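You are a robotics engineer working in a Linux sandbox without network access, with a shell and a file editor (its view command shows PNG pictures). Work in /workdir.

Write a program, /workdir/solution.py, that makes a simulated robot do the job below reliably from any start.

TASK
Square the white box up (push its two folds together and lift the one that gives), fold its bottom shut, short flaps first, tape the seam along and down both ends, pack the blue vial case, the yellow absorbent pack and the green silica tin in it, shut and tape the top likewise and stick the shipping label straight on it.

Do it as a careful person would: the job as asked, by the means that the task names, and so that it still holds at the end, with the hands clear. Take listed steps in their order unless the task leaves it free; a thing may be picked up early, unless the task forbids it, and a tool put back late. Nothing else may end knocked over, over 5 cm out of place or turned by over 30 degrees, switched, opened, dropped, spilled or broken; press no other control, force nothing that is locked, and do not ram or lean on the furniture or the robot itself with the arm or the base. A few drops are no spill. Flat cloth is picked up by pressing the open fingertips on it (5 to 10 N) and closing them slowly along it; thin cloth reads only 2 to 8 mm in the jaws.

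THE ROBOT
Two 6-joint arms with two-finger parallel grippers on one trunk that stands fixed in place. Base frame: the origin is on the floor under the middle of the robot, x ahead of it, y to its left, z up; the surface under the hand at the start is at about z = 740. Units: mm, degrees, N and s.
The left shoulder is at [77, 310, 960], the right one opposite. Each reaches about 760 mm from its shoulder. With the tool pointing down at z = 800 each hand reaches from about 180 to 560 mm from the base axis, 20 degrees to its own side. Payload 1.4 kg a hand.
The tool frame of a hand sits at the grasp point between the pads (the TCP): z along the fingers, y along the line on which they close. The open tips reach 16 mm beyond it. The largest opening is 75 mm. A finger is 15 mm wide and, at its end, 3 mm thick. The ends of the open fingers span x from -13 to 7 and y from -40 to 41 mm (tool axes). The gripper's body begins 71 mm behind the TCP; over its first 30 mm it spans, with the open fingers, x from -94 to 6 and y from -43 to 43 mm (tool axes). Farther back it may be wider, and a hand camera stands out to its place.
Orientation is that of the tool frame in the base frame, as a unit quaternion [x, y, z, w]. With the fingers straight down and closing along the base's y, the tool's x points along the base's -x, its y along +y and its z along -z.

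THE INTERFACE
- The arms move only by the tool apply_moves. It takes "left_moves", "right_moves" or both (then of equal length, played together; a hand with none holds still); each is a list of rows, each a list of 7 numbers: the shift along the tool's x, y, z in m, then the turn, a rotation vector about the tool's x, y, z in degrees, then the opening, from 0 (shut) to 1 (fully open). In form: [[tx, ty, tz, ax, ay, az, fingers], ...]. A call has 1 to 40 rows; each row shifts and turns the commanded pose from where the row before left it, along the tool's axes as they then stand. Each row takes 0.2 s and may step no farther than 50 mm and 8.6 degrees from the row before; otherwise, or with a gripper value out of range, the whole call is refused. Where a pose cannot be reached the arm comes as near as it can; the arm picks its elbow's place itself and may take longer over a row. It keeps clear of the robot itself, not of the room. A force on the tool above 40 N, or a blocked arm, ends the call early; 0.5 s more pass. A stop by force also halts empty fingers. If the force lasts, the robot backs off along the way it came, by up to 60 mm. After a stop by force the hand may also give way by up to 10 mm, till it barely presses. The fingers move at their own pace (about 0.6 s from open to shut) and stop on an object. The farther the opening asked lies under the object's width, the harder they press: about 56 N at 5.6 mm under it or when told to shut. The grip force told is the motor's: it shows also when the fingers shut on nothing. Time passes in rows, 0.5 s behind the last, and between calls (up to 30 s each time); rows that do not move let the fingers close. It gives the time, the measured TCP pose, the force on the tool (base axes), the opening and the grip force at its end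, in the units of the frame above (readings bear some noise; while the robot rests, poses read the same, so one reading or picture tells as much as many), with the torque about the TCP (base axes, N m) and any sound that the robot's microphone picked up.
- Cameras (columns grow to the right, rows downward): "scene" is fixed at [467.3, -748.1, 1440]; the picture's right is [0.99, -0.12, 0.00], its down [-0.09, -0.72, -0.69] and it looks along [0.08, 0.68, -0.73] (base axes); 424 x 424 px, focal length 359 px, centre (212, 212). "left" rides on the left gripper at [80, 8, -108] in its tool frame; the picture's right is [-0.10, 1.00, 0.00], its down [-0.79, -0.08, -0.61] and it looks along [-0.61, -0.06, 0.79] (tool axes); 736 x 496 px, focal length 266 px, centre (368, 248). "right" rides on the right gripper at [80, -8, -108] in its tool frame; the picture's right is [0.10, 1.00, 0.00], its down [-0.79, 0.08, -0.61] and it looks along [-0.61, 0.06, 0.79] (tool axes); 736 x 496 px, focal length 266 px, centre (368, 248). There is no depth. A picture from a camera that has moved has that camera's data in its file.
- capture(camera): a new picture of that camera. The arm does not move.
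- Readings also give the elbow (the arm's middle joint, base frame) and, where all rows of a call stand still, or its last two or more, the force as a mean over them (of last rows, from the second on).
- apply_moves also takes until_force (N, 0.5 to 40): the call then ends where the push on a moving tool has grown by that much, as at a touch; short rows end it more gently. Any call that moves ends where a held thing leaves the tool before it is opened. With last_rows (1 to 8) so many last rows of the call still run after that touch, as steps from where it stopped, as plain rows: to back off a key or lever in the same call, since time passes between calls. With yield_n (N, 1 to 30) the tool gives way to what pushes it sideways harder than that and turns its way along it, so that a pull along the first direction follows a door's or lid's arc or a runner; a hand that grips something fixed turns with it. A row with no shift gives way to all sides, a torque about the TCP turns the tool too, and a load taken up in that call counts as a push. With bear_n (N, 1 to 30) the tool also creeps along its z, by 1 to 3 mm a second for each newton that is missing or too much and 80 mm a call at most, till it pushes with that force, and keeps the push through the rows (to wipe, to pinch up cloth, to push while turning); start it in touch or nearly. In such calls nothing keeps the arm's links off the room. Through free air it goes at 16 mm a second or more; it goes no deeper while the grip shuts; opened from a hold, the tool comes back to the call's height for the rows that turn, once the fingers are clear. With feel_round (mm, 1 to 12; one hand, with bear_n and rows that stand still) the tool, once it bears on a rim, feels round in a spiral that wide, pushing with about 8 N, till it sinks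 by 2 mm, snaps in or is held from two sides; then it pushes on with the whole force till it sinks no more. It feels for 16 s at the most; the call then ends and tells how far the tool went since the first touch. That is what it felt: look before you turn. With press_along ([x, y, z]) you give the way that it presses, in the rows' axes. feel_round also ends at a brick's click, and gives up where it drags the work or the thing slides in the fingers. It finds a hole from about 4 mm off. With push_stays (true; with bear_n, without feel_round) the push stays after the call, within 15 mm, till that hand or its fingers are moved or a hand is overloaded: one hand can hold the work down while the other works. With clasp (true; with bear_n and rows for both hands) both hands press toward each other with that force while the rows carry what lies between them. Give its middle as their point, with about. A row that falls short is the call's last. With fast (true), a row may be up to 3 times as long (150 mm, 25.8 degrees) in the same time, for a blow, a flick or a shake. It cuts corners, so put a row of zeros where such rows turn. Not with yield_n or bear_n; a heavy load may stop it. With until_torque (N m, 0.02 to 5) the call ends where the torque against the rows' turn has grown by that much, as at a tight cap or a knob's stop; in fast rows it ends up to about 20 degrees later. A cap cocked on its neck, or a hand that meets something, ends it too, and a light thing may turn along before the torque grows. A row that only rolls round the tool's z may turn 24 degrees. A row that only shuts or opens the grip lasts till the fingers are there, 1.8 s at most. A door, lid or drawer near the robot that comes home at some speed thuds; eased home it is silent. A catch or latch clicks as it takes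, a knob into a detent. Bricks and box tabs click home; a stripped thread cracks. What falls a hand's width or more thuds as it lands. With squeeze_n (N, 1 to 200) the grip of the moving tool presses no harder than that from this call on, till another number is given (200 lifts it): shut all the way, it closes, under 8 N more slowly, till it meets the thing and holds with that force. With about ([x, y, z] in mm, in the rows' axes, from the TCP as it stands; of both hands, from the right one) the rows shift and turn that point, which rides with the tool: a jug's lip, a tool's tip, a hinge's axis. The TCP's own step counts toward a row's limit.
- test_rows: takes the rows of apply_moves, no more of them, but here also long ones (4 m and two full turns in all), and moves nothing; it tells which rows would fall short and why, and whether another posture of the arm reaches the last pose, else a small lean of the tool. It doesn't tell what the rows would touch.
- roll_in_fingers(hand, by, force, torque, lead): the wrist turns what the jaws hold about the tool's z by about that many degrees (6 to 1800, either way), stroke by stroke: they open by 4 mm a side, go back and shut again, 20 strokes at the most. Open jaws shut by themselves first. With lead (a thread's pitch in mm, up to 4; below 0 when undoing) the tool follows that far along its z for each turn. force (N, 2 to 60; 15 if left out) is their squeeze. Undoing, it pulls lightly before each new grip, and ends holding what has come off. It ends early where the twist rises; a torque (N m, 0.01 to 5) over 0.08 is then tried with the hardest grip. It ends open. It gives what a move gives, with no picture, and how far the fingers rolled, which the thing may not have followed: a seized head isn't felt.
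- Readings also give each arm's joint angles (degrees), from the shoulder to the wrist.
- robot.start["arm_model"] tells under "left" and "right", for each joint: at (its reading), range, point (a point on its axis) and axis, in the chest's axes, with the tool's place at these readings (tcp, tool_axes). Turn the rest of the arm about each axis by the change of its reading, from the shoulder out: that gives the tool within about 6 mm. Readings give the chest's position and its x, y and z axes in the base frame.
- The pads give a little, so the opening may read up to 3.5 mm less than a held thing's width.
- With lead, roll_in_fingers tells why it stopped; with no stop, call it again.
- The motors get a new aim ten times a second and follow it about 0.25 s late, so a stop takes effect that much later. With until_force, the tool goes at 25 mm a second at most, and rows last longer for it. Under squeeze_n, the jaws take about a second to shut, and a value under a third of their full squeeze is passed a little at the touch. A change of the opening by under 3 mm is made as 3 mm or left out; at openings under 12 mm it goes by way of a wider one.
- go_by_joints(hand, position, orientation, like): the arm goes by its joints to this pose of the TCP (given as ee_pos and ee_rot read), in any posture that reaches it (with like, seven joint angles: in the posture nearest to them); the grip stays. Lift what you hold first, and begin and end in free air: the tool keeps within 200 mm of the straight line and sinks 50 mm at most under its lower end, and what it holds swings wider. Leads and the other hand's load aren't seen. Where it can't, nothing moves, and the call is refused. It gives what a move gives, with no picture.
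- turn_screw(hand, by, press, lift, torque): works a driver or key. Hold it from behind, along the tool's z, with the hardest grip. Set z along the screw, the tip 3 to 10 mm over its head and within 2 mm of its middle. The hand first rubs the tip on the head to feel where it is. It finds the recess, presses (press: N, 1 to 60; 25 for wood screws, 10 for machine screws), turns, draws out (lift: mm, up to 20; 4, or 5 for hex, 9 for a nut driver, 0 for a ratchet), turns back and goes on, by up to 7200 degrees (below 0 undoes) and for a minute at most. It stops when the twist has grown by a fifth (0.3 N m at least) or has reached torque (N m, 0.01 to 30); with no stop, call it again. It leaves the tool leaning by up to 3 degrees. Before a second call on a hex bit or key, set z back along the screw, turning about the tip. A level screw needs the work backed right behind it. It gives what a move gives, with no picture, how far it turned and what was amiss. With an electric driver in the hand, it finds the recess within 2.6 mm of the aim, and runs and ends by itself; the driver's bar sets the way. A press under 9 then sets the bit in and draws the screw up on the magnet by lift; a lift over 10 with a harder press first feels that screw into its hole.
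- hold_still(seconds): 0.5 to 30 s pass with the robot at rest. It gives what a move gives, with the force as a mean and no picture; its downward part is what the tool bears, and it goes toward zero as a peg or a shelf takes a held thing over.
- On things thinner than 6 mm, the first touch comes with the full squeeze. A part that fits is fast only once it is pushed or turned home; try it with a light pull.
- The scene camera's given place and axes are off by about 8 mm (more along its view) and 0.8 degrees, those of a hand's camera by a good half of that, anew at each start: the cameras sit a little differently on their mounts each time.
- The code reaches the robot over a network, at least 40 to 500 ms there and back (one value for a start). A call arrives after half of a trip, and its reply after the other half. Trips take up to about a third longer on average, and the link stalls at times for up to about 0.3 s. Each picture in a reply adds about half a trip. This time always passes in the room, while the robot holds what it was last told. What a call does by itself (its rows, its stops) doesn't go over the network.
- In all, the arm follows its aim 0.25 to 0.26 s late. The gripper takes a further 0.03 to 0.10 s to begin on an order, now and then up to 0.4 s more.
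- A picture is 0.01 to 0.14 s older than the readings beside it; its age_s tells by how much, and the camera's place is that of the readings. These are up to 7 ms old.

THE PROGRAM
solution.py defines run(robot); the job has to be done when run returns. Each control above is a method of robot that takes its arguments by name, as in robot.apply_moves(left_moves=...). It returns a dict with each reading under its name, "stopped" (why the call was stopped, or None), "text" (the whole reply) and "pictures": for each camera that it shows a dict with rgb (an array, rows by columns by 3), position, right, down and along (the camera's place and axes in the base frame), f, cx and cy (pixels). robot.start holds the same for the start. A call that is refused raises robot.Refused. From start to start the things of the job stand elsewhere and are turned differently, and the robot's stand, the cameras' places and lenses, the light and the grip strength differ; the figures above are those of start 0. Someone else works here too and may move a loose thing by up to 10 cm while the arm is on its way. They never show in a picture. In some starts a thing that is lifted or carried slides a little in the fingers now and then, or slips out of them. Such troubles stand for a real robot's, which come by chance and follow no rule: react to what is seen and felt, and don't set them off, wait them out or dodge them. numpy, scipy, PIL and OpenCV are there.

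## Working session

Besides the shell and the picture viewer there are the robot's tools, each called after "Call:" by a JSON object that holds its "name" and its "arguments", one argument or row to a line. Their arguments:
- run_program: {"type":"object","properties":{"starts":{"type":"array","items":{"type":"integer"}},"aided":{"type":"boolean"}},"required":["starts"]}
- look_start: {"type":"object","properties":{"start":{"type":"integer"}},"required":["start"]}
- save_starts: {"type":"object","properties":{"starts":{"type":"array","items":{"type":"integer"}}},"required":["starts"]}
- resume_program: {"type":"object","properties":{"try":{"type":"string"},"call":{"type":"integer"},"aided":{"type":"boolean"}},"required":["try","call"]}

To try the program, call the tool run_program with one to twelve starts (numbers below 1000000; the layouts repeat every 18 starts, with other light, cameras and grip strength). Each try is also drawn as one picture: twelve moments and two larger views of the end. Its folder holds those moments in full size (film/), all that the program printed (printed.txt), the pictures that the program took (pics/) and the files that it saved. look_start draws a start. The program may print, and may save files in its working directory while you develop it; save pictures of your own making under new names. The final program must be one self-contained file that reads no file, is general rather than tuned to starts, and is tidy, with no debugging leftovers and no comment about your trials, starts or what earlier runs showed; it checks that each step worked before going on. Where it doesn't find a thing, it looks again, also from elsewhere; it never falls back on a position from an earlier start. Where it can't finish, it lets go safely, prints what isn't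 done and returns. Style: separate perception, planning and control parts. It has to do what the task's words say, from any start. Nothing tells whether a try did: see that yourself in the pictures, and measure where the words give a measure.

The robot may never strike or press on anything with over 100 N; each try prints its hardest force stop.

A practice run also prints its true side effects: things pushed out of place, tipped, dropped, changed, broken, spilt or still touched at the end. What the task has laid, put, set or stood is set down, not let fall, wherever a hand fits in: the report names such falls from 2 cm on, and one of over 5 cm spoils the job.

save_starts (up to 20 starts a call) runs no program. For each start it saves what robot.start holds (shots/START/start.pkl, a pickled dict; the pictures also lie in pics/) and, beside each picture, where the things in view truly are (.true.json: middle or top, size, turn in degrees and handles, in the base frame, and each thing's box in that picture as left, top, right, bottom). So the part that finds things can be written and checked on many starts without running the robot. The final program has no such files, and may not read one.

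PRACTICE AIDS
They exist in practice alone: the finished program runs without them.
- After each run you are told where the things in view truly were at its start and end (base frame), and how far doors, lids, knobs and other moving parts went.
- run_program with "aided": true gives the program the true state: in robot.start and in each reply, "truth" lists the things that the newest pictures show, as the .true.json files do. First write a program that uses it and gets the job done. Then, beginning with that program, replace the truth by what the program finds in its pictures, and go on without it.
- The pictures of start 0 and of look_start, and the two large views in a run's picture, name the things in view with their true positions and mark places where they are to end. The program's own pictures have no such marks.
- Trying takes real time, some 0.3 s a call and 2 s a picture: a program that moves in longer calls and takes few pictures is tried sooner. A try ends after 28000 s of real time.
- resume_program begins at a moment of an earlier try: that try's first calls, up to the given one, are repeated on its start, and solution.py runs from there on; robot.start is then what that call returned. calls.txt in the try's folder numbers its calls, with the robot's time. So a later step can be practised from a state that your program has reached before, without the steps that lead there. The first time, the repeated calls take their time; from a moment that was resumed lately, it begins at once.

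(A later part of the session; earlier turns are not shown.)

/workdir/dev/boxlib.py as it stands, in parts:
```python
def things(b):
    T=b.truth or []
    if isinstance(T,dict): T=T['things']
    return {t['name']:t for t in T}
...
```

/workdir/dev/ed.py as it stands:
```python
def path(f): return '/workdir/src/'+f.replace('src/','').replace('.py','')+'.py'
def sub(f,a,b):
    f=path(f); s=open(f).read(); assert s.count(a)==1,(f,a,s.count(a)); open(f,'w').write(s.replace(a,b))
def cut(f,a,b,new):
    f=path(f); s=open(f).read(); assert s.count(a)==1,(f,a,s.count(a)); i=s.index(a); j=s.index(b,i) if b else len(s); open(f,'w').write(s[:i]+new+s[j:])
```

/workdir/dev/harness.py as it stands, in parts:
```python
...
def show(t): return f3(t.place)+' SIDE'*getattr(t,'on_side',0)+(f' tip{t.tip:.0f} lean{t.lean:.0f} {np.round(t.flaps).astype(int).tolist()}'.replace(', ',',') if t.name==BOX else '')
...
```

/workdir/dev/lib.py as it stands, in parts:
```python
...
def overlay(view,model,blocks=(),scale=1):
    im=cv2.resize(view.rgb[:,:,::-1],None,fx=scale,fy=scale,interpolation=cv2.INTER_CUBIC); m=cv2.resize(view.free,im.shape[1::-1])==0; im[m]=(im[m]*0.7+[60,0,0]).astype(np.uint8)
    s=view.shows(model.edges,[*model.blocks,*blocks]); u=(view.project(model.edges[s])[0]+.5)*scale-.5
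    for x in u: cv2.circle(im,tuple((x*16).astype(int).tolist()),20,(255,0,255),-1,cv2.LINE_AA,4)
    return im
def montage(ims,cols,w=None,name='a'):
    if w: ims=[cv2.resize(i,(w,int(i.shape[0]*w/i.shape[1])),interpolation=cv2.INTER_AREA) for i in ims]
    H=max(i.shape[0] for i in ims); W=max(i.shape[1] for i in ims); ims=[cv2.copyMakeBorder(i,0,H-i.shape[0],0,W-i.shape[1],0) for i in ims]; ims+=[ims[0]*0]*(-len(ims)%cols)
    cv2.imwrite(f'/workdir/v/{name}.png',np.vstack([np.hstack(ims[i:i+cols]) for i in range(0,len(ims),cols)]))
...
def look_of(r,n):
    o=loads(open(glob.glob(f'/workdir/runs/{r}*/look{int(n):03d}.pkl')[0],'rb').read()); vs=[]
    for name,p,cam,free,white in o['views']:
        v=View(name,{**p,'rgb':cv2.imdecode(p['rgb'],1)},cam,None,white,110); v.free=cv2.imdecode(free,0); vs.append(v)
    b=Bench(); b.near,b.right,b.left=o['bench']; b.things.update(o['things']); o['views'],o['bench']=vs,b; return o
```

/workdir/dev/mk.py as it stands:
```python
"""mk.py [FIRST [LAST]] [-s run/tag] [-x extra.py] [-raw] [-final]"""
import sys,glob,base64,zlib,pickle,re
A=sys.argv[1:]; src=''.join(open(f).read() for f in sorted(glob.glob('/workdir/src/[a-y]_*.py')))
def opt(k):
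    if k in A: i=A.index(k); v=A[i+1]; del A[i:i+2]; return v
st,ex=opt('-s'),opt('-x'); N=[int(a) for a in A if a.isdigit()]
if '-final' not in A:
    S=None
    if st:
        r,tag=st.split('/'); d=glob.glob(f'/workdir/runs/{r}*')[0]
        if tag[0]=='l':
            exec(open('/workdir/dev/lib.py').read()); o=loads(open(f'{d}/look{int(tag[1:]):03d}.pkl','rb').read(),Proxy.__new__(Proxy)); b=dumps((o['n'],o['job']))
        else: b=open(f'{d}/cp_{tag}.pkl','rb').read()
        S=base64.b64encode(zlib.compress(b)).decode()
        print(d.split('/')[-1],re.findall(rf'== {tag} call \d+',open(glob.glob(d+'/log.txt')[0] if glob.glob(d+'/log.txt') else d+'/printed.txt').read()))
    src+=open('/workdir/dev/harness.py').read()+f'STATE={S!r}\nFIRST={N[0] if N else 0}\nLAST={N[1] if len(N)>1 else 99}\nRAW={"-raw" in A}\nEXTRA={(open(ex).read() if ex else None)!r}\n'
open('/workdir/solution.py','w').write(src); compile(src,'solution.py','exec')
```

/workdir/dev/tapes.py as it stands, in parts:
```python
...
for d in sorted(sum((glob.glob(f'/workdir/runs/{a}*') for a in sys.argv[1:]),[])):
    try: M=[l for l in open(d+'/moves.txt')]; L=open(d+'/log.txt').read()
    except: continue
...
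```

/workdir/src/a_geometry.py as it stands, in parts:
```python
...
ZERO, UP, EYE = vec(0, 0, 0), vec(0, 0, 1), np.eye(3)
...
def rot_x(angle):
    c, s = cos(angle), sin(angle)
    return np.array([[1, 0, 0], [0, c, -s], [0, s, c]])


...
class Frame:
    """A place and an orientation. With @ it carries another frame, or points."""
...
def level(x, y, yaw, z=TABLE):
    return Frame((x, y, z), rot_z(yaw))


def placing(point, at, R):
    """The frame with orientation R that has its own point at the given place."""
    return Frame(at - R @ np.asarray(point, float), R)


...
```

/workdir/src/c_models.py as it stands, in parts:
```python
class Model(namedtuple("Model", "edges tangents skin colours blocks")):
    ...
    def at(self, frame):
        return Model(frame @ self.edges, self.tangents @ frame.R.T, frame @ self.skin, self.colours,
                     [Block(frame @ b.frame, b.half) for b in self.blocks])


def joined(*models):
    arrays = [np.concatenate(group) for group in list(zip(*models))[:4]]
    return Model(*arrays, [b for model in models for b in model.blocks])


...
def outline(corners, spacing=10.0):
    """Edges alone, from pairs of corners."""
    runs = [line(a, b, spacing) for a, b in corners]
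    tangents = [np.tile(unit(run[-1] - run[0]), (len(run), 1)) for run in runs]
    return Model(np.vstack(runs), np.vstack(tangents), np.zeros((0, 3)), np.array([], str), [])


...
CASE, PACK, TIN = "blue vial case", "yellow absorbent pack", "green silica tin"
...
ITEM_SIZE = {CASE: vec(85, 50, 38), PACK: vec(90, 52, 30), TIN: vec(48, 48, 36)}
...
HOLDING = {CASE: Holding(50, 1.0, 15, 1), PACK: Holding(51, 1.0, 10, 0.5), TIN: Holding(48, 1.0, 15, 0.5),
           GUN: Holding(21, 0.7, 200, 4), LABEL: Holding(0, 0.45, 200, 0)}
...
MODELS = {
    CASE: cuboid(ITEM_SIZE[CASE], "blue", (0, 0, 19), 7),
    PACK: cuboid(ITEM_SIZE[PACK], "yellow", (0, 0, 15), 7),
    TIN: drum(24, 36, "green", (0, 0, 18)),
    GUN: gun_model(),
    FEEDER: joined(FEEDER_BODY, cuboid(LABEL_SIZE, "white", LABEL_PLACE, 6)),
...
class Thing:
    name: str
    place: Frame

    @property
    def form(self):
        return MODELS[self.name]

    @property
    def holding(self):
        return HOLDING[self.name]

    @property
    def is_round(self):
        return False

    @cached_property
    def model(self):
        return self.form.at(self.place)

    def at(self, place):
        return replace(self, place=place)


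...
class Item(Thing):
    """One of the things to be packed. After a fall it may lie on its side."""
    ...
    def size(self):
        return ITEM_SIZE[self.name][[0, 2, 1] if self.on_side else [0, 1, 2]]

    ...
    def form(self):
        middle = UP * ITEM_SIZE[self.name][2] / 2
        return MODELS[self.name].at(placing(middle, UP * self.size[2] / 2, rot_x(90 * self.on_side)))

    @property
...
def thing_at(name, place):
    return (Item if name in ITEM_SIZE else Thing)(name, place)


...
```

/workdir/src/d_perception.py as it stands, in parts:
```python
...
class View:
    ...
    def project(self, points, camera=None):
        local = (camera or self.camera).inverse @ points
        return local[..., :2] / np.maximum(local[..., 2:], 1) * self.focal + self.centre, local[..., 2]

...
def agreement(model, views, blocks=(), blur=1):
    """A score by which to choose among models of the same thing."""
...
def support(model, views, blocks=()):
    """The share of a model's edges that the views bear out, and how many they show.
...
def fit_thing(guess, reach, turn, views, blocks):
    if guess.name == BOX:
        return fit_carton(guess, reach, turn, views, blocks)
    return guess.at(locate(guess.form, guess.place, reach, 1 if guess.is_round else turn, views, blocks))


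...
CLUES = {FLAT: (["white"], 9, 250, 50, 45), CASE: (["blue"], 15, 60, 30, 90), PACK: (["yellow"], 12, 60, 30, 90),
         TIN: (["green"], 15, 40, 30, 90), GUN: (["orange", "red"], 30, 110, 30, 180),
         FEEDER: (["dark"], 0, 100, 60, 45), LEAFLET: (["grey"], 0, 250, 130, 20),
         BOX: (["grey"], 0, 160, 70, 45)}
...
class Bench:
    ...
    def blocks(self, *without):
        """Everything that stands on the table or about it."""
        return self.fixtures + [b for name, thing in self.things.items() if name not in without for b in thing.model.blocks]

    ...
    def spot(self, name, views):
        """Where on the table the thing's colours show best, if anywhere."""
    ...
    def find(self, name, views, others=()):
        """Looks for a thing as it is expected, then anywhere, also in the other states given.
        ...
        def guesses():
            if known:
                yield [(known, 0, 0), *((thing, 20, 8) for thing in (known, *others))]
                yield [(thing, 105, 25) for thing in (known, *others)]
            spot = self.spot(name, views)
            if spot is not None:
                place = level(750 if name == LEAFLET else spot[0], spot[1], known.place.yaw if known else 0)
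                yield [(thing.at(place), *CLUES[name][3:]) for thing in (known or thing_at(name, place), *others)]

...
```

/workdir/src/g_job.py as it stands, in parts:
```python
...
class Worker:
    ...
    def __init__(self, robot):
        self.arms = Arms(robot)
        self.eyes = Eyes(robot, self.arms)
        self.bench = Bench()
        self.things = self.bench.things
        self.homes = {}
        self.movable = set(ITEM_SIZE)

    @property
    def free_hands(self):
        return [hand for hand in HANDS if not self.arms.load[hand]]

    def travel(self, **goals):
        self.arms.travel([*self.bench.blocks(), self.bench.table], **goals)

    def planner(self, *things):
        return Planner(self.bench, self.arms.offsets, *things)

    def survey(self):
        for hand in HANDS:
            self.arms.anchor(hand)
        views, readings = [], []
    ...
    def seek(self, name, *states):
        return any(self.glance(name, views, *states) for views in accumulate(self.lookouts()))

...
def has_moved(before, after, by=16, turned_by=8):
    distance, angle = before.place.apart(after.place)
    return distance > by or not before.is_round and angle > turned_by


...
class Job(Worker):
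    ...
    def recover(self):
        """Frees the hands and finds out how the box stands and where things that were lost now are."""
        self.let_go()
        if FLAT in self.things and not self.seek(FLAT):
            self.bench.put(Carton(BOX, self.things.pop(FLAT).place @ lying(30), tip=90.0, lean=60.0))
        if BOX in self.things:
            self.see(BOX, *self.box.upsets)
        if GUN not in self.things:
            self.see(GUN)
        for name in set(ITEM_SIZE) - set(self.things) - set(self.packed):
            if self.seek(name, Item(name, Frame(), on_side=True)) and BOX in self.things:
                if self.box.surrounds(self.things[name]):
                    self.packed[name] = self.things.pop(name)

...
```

Call:
{"name": "resume_program", "arguments": {
  "try": "094_start9",
  "call": 379,
  "aided": true
}}

```text
start 9: the program ran to its end; ended at 1061 s after 161 calls; force stops 0; side effects: none; picture: runs/095_start9/film.png
truly, at the start (base frame, mm): white box middle [469.0, -30.0, 742.0], turned -100.0 degrees; blue vial case middle [522.0, 163.0, 759.0], turned -77.0 degrees; white box inside top [425.0, -23.0, 818.0], turned -100.0 degrees; yellow absorbent pack middle [420.0, 164.0, 755.0], turned -8.0 degrees; green silica tin middle [500.0, -321.0, 758.0], turned -121.0 degrees; shipping label middle [586.0, 293.0, 815.0], turned -76.0 degrees; white box back bottom flap middle [356.0, -163.0, 751.0], turned to 0.0 degrees (shut 90.0, open 0.0); white box front bottom flap middle [382.0, -15.0, 742.0], turned to 0.0 degrees (shut 90.0, open 0.0); white box back wall middle [444.0, -178.0, 751.0], turned to 178.0 degrees (shut 90.0, open 0.0); white box left bottom flap middle [392.0, 19.0, 748.0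], turned to 0.0 degrees (shut 90.0, open 0.0); white box left wall middle [475.0, 4.0, 748.0], turned to 2.0 degrees (shut 90.0, open 0.0); white box back top flap middle [531.0, -193.0, 751.0], turned to 0.0 degrees (shut 90.0, open 0.0); white box front top flap middle [557.0, -46.0, 742.0], turned to 0.0 degrees (shut 90.0, open 0.0); white box left top flap middle [559.0, -10.0, 748.0], turned to 0.0 degrees (shut 90.0, open 0.0)
truly, at the end (base frame, mm): white box middle [486.0, 11.0, 792.0], turned -90.0 degrees; blue vial case middle [453.0, 10.0, 766.0], turned -86.0 degrees; white box inside top [409.0, 10.0, 748.0], turned -90.0 degrees; yellow absorbent pack middle [373.0, 2.0, 762.0], turned -89.0 degrees; green silica tin middle [439.0, 6.0, 809.0], turned -5.0 degrees; shipping label middle [586.0, 293.0, 815.0], turned -76.0 degrees; white box back top flap middle [333.0, 5.0, 881.0], turned to 1.3 degrees (shut 90.0, open 0.0); white box front top flap middle [486.0, 11.0, 881.0], turned to 0.5 degrees (shut 90.0, open 0.0); white box right top flap middle [410.0, -103.0, 877.0], turned to 1.5 degrees (shut 90.0, open 0.0); white box left top flap middle [409.0, 119.0, 877.0], turned to 1.5 degrees (shut 90.0, open 0.0); white box back wall middle [332.0, 5.0, 792.0], turned to 92.0 degrees (shut 90.0, open 0.0); white box right wall middle [410.0, -104.0, 792.0], turned to 88.0 degrees (shut 90.0, open 0.0); white box left wall middle [409.0, 120.0, 792.0], turned to 88.0 degrees (shut 90.0, open 0.0); white box back bottom flap middle [371.0, 5.0, 742.0], turned to 90.1 degrees (shut 90.0, open 0.0); white box front bottom flap middle [448.0, 10.0, 742.0], turned to 90.1 degrees (shut 90.0, open 0.0); white box right bottom flap middle [408.0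, -66.0, 746.0], turned to 89.8 degrees (shut 90.0, open 0.0)
truly, parts that move: white box back bottom flap turns from 90 (shut) to 0 (open) degrees: 0 at the start, 0 to 90.2 on the way, 90.1 at the end; white box front bottom flap turns from 90 (shut) to 0 (open) degrees: 0 at the start, 0 to 90.2 on the way, 90.1 at the end; white box back wall turns from 90 (shut) to 0 (open) degrees: 178 at the start, 92 to 178 on the way, 92 at the end; white box left bottom flap turns from 90 (shut) to 0 (open) degrees: 0 at the start, 0 to 89.9 on the way, 89.8 at the end; white box left wall turns from 90 (shut) to 0 (open) degrees: 2 at the start, 2 to 88 on the way, 88 at the end; white box back top flap turns from 90 (shut) to 0 (open) degrees: 0 at the start, 0 to 1.3 on the way, 1.3 at the end; white box front top flap turns from 90 (shut) to 0 (open) degrees: 0 at the start, 0 to 0.5 on the way, 0.5 at the end; white box left top flap turns from 90 (shut) to 0 (open) degrees: 0 at the start, -1.5 to 2.5 on the way, 1.5 at the end
 (432,455,-11) T (418,460,-9) z755 0s
  [404] t pack (434,453,-10) T (418,460,-9) z755 0s
T the left hand cannot reach [433. 460. 824.]
== r407 call 407 t=876
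  [419] box (395,-7,94) tip0 lean0 [0,0,0,0] T (388,-2,96) z792 tip0 wall88 lb90 bb90 fb90 rb90 1s
  [422] ca tin (383,-484,1) T (379,-463,-114) z764 0s
== 7 call 422 t=891
   pack the yellow absorbent pack
 packing ->(436,148,125) w1.4 3s  
 shifting  w0.3 1s  
  [426] box (398,-8,94) tip0 lean0 [0,0,0,0] T (388,-2,96) z792 tip0 wall88 bb90 fb90 rb90 1s
  [433] box (439,153,125) tip0 lean0 [0,0,0,0] T (426,158,127) z792 tip0 wall88 bb90 fb90 rb90 1s
 packing  w1.2 0s  
  [437] t pack (439,455,-11) T (421,459,-11) z755 0s
  [441] t pack (437,453,-12) T (421,459,-11) z755 0s
  [445] heard None stopped stopped in row 5 (left hand): the held thing left the tool; the commanded pose is now the measured one
A try failed, as a move was stopped: stopped in row 5 (left hand): the held thing left the tool; the commanded pose is now the measured one.
== r446 call 446 t=930
  [456] box (435,152,125) tip0 lean0 [0,0,0,0] T (426,158,127) z792 tip0 wall88 lb90 bb90 fb90 rb90 1s
  [459] t pack (465,424,-39) T (449,429,-38) z755 1s
 packing  w0.9 0s  
  [463] t pack (466,422,-39) T (449,429,-38) z755 0s
  [467] t pack (466,422,-39) T (449,429,-38) z755 0s
  [474] box (435,150,125) tip0 lean0 [0,0,0,0] T (426,158,127) z792 tip0 wall88 bb90 fb90 rb90 1s
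 peering  w0.0 0s  
  [482] box (431,150,125) tip0 lean0 [0,0,0,0] T (420,157,126) z792 tip0 wall88 lb90 bb90 fb90 rb90 1s
== 8 call 484 t=981
   pack the green silica tin
 packing ->(420,-0,90) w1.2 1s  
 shifting  w0.9 1s  
  [488] box (432,153,124) tip0 lean0 [0,0,0,0] T (420,157,126) z792 tip0 wall88 bb90 fb90 rb90 1s
  [495] box (422,1,90) tip0 lean0 [0,0,0,0] T (409,8,92) z792 tip0 wall88 bb90 fb90 rb90 0s
 packing  w1.2 0s  
  [499] ca tin (385,-478,2) T (379,-463,-114) z764 0s
  [503] ca tin (386,-478,2) T (379,-463,-114) z764 0s
A try failed, as the green silica tin is not in the fingers.
== r505 call 505 t=1014
  [515] box (420,1,91) tip0 lean0 [0,0,0,0] T (409,8,92) z792 tip0 wall88 fb90 rb90 1s
 packing  w1.2 0s  
  [519] ca tin (385,-481,2) T (378,-467,-114) z764 1s
  [523] ca tin (388,-483,2) T (378,-467,-114) z764 0s
  [530] box (418,0,90) tip0 lean0 [0,0,0,0] T (409,8,92) z792 tip0 wall88 lb90 bb90 fb90 rb90 1s
 peering  w0.0 0s  
  [538] box (418,-2,90) tip0 lean0 [0,0,0,0] T (409,8,92) z792 tip0 wall88 bb90 fb90 rb90 1s
== 9 call 540 t=1060
END cpu 25
```

```bash
cd /workdir && export OMP_NUM_THREADS=1 && cat > dev/t.py <<'E'
import pickle,re,sys,glob,os
sys.path.insert(0,'dev')
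from lib import *
ims=[]
for n in (422,499):
    o=look_of('095_start9',n); b=o['bench']; vs=o['views']; b.things.pop(TIN,None); spot=b.spot(TIN,vs); print(spot)
    for side in (False,True):
        t=fit_thing(Item(TIN,level(*spot[:2],0),side),30,90,vs,b.blocks()); print(n,show(t),support(t.model,vs,b.blocks()),[np.round(support(t.model,[v],b.blocks()),2) for v in vs],agreement(t.model,vs,b.blocks()))
        for v in vs[1:]:
            c=(v.project(t.place.p+UP*20)[0]*3).astype(int); im=overlay(v,t.model,scale=3); im=cv2.copyMakeBorder(im,150,150,150,150,0); ims.append(im[c[1]:c[1]+300,c[0]:c[0]+300])
montage(ims,4)
E
python dev/t.py
```

```text
[ 390. -510.  740.]
422 (383,-486,-0) (np.float64(0.9005150956676822), 31) [array([ 0.9, 31. ]), array([0., 0.]), array([0., 0.])] 11.930396133584024
422 (379,-470,0) SIDE (np.float64(0.8212963017614192), 32) [array([ 0.8, 31. ]), array([0., 0.]), array([0., 1.])] 9.598364384925276
[ 385. -480.  740.]
499 (388,-478,1) (np.float64(0.6775284941299301), 86) [array([ 0.6, 31. ]), array([ 0.6, 30. ]), array([ 0.8, 25. ])] 26.195102382493047
499 (382,-469,7) SIDE (np.float64(0.6945895836614658), 81) [array([ 0.7, 30. ]), array([ 0.5, 25. ]), array([ 0.9, 26. ])] 14.36157503379373
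```

View /workdir/v/a.png

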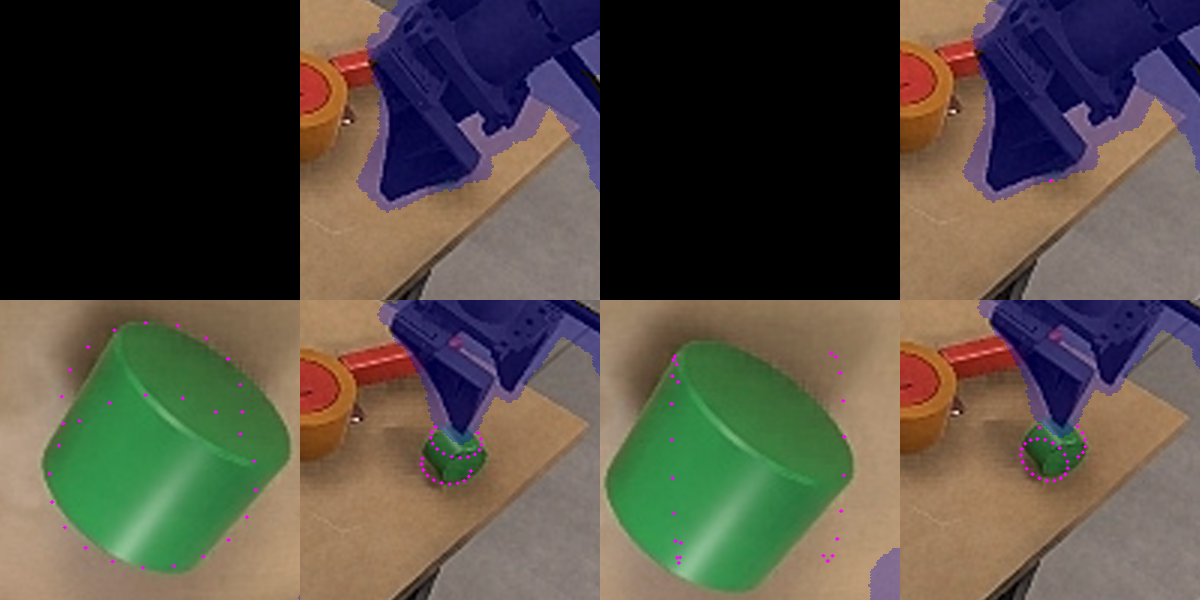

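```bash
cd /workdir && export OMP_NUM_THREADS=1 && cat > dev/t.py <<'E'
from ed import *
sub('c_models','''        middle = UP * ITEM_SIZE[self.name][2] / 2
        return MODELS[self.name].at(placing(middle, UP * self.size[2] / 2, rot_x(90 * self.on_side)))
''','''        if not self.on_side:
            return MODELS[self.name]
        length, width, height = self.size / 2
        form = MODELS[self.name].at(placing(UP * width, UP * height, rot_x(90)))
        flanks = outline([((x, -width, height), (x, width, height)) for x in (-length, length)], 5)
        return joined(form, flanks) if self.name == TIN else form

    @property
    def other_ways_up(self):
        return [replace(self, on_side=not self.on_side)]
''')
sub('c_models','''    @property
    def is_round(self):
        return False
''','''    is_round, on_side, other_ways_up = False, False, ()
'''.rstrip('\n')+'\n')
sub('c_models','''    @property
    def holding(self):
        return HOLDING[self.name]

    is_round, on_side, other_ways_up = False, False, ()
''','''    @property
    def holding(self):
        return HOLDING[self.name]
''')
sub('c_models','''    name: str
    place: Frame
''','''    name: str
    place: Frame
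    is_round, on_side, other_ways_up = False, False, ()
''')
sub('d_perception','''                yield [(thing.at(place), *CLUES[name][3:]) for thing in (known or thing_at(name, place), *others)]''','''                likeliest = known or thing_at(name, place)
                yield [(thing.at(place), *CLUES[name][3:]) for thing in (likeliest, *others, *likeliest.other_ways_up)]''')
sub('g_job','self.seek(name, Item(name, Frame(), on_side=True))','self.seek(name)')
sub('g_job','''    return distance > by or not before.is_round and angle > turned_by''','''    return distance > by or before.on_side != after.on_side or not before.is_round and angle > turned_by''')
E
PYTHONPATH=dev python dev/t.py; cat > dev/t.py <<'E'
import pickle,re,sys,glob,os
sys.path.insert(0,'dev')
from lib import *
for n in (499,503,519,523):
    o=look_of('095_start9',n); b=o['bench']; vs=o['views']; b.find(TIN,vs); t=b.things[TIN]; print(n,show(t),support(t.model,vs,b.blocks(TIN)))
tot=0
for r in sorted(glob.glob('runs/091_*'))[int(sys.argv[1])::2]:
    for l in open(r+'/log.txt'):
        m=re.match(r'  \[(\d+)\] (l case|t pack|ca tin) \(',l)
        if not m: continue
        name={'l':CASE,'t':PACK,'c':TIN}[m.group(2)[0]]
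        o=look_of(r[5:],m.group(1)); b=o['bench']; vs=o['views']; ok=b.find(name,vs); tot+=1
        if not ok: print(r,m.group(1),name,'none'); continue
        t=b.things[name]; s=support(t.model,vs,b.blocks(name))
        u=fit_thing(t.other_ways_up[0],30,90,vs,b.blocks(name)); s2=support(u.model,vs,b.blocks(name))
        if t.on_side or s[0]<0.8 or s2[0]>s[0]-0.08: print(r[5:],m.group(1),name[-4:],show(t),np.round(s,2).tolist(),np.round(s2,2).tolist())
print(tot)
E
(python dev/t.py 0 > /tmp/d1.txt 2>&1 & python dev/t.py 1 > /tmp/d2.txt 2>&1; wait); cat /tmp/d1.txt; tail -n +5 /tmp/d2.txt
```

```text
499 (383,-476,-32) SIDE (np.float64(0.7585111504349644), 119)
503 (385,-474,64) SIDE (np.float64(0.9759321120950667), 62)
519 (382,-475,11) SIDE (np.float64(0.6885805713207729), 125)
523 (383,-478,65) SIDE (np.float64(0.9538113485691162), 66)
091_start0 144 case (440,429,-21) [0.94, 36.0] [0.95, 34.0]
runs/091_start9 136 blue vial case none
28
091_start2 48 pack (467,286,-59) [0.8, 58.0] [0.85, 38.0]
091_start2 187 pack (470,279,-65) [0.78, 30.0] [0.0, 40.0]
091_start7 180  tin (375,-321,15) [0.83, 43.0] [0.78, 71.0]
091_start7 305  tin (366,-306,14) [0.98, 56.0] [0.94, 90.0]
22
```

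```bash
cd /workdir && export OMP_NUM_THREADS=1 && python dev/mk.py
```

```text
(no output)
```

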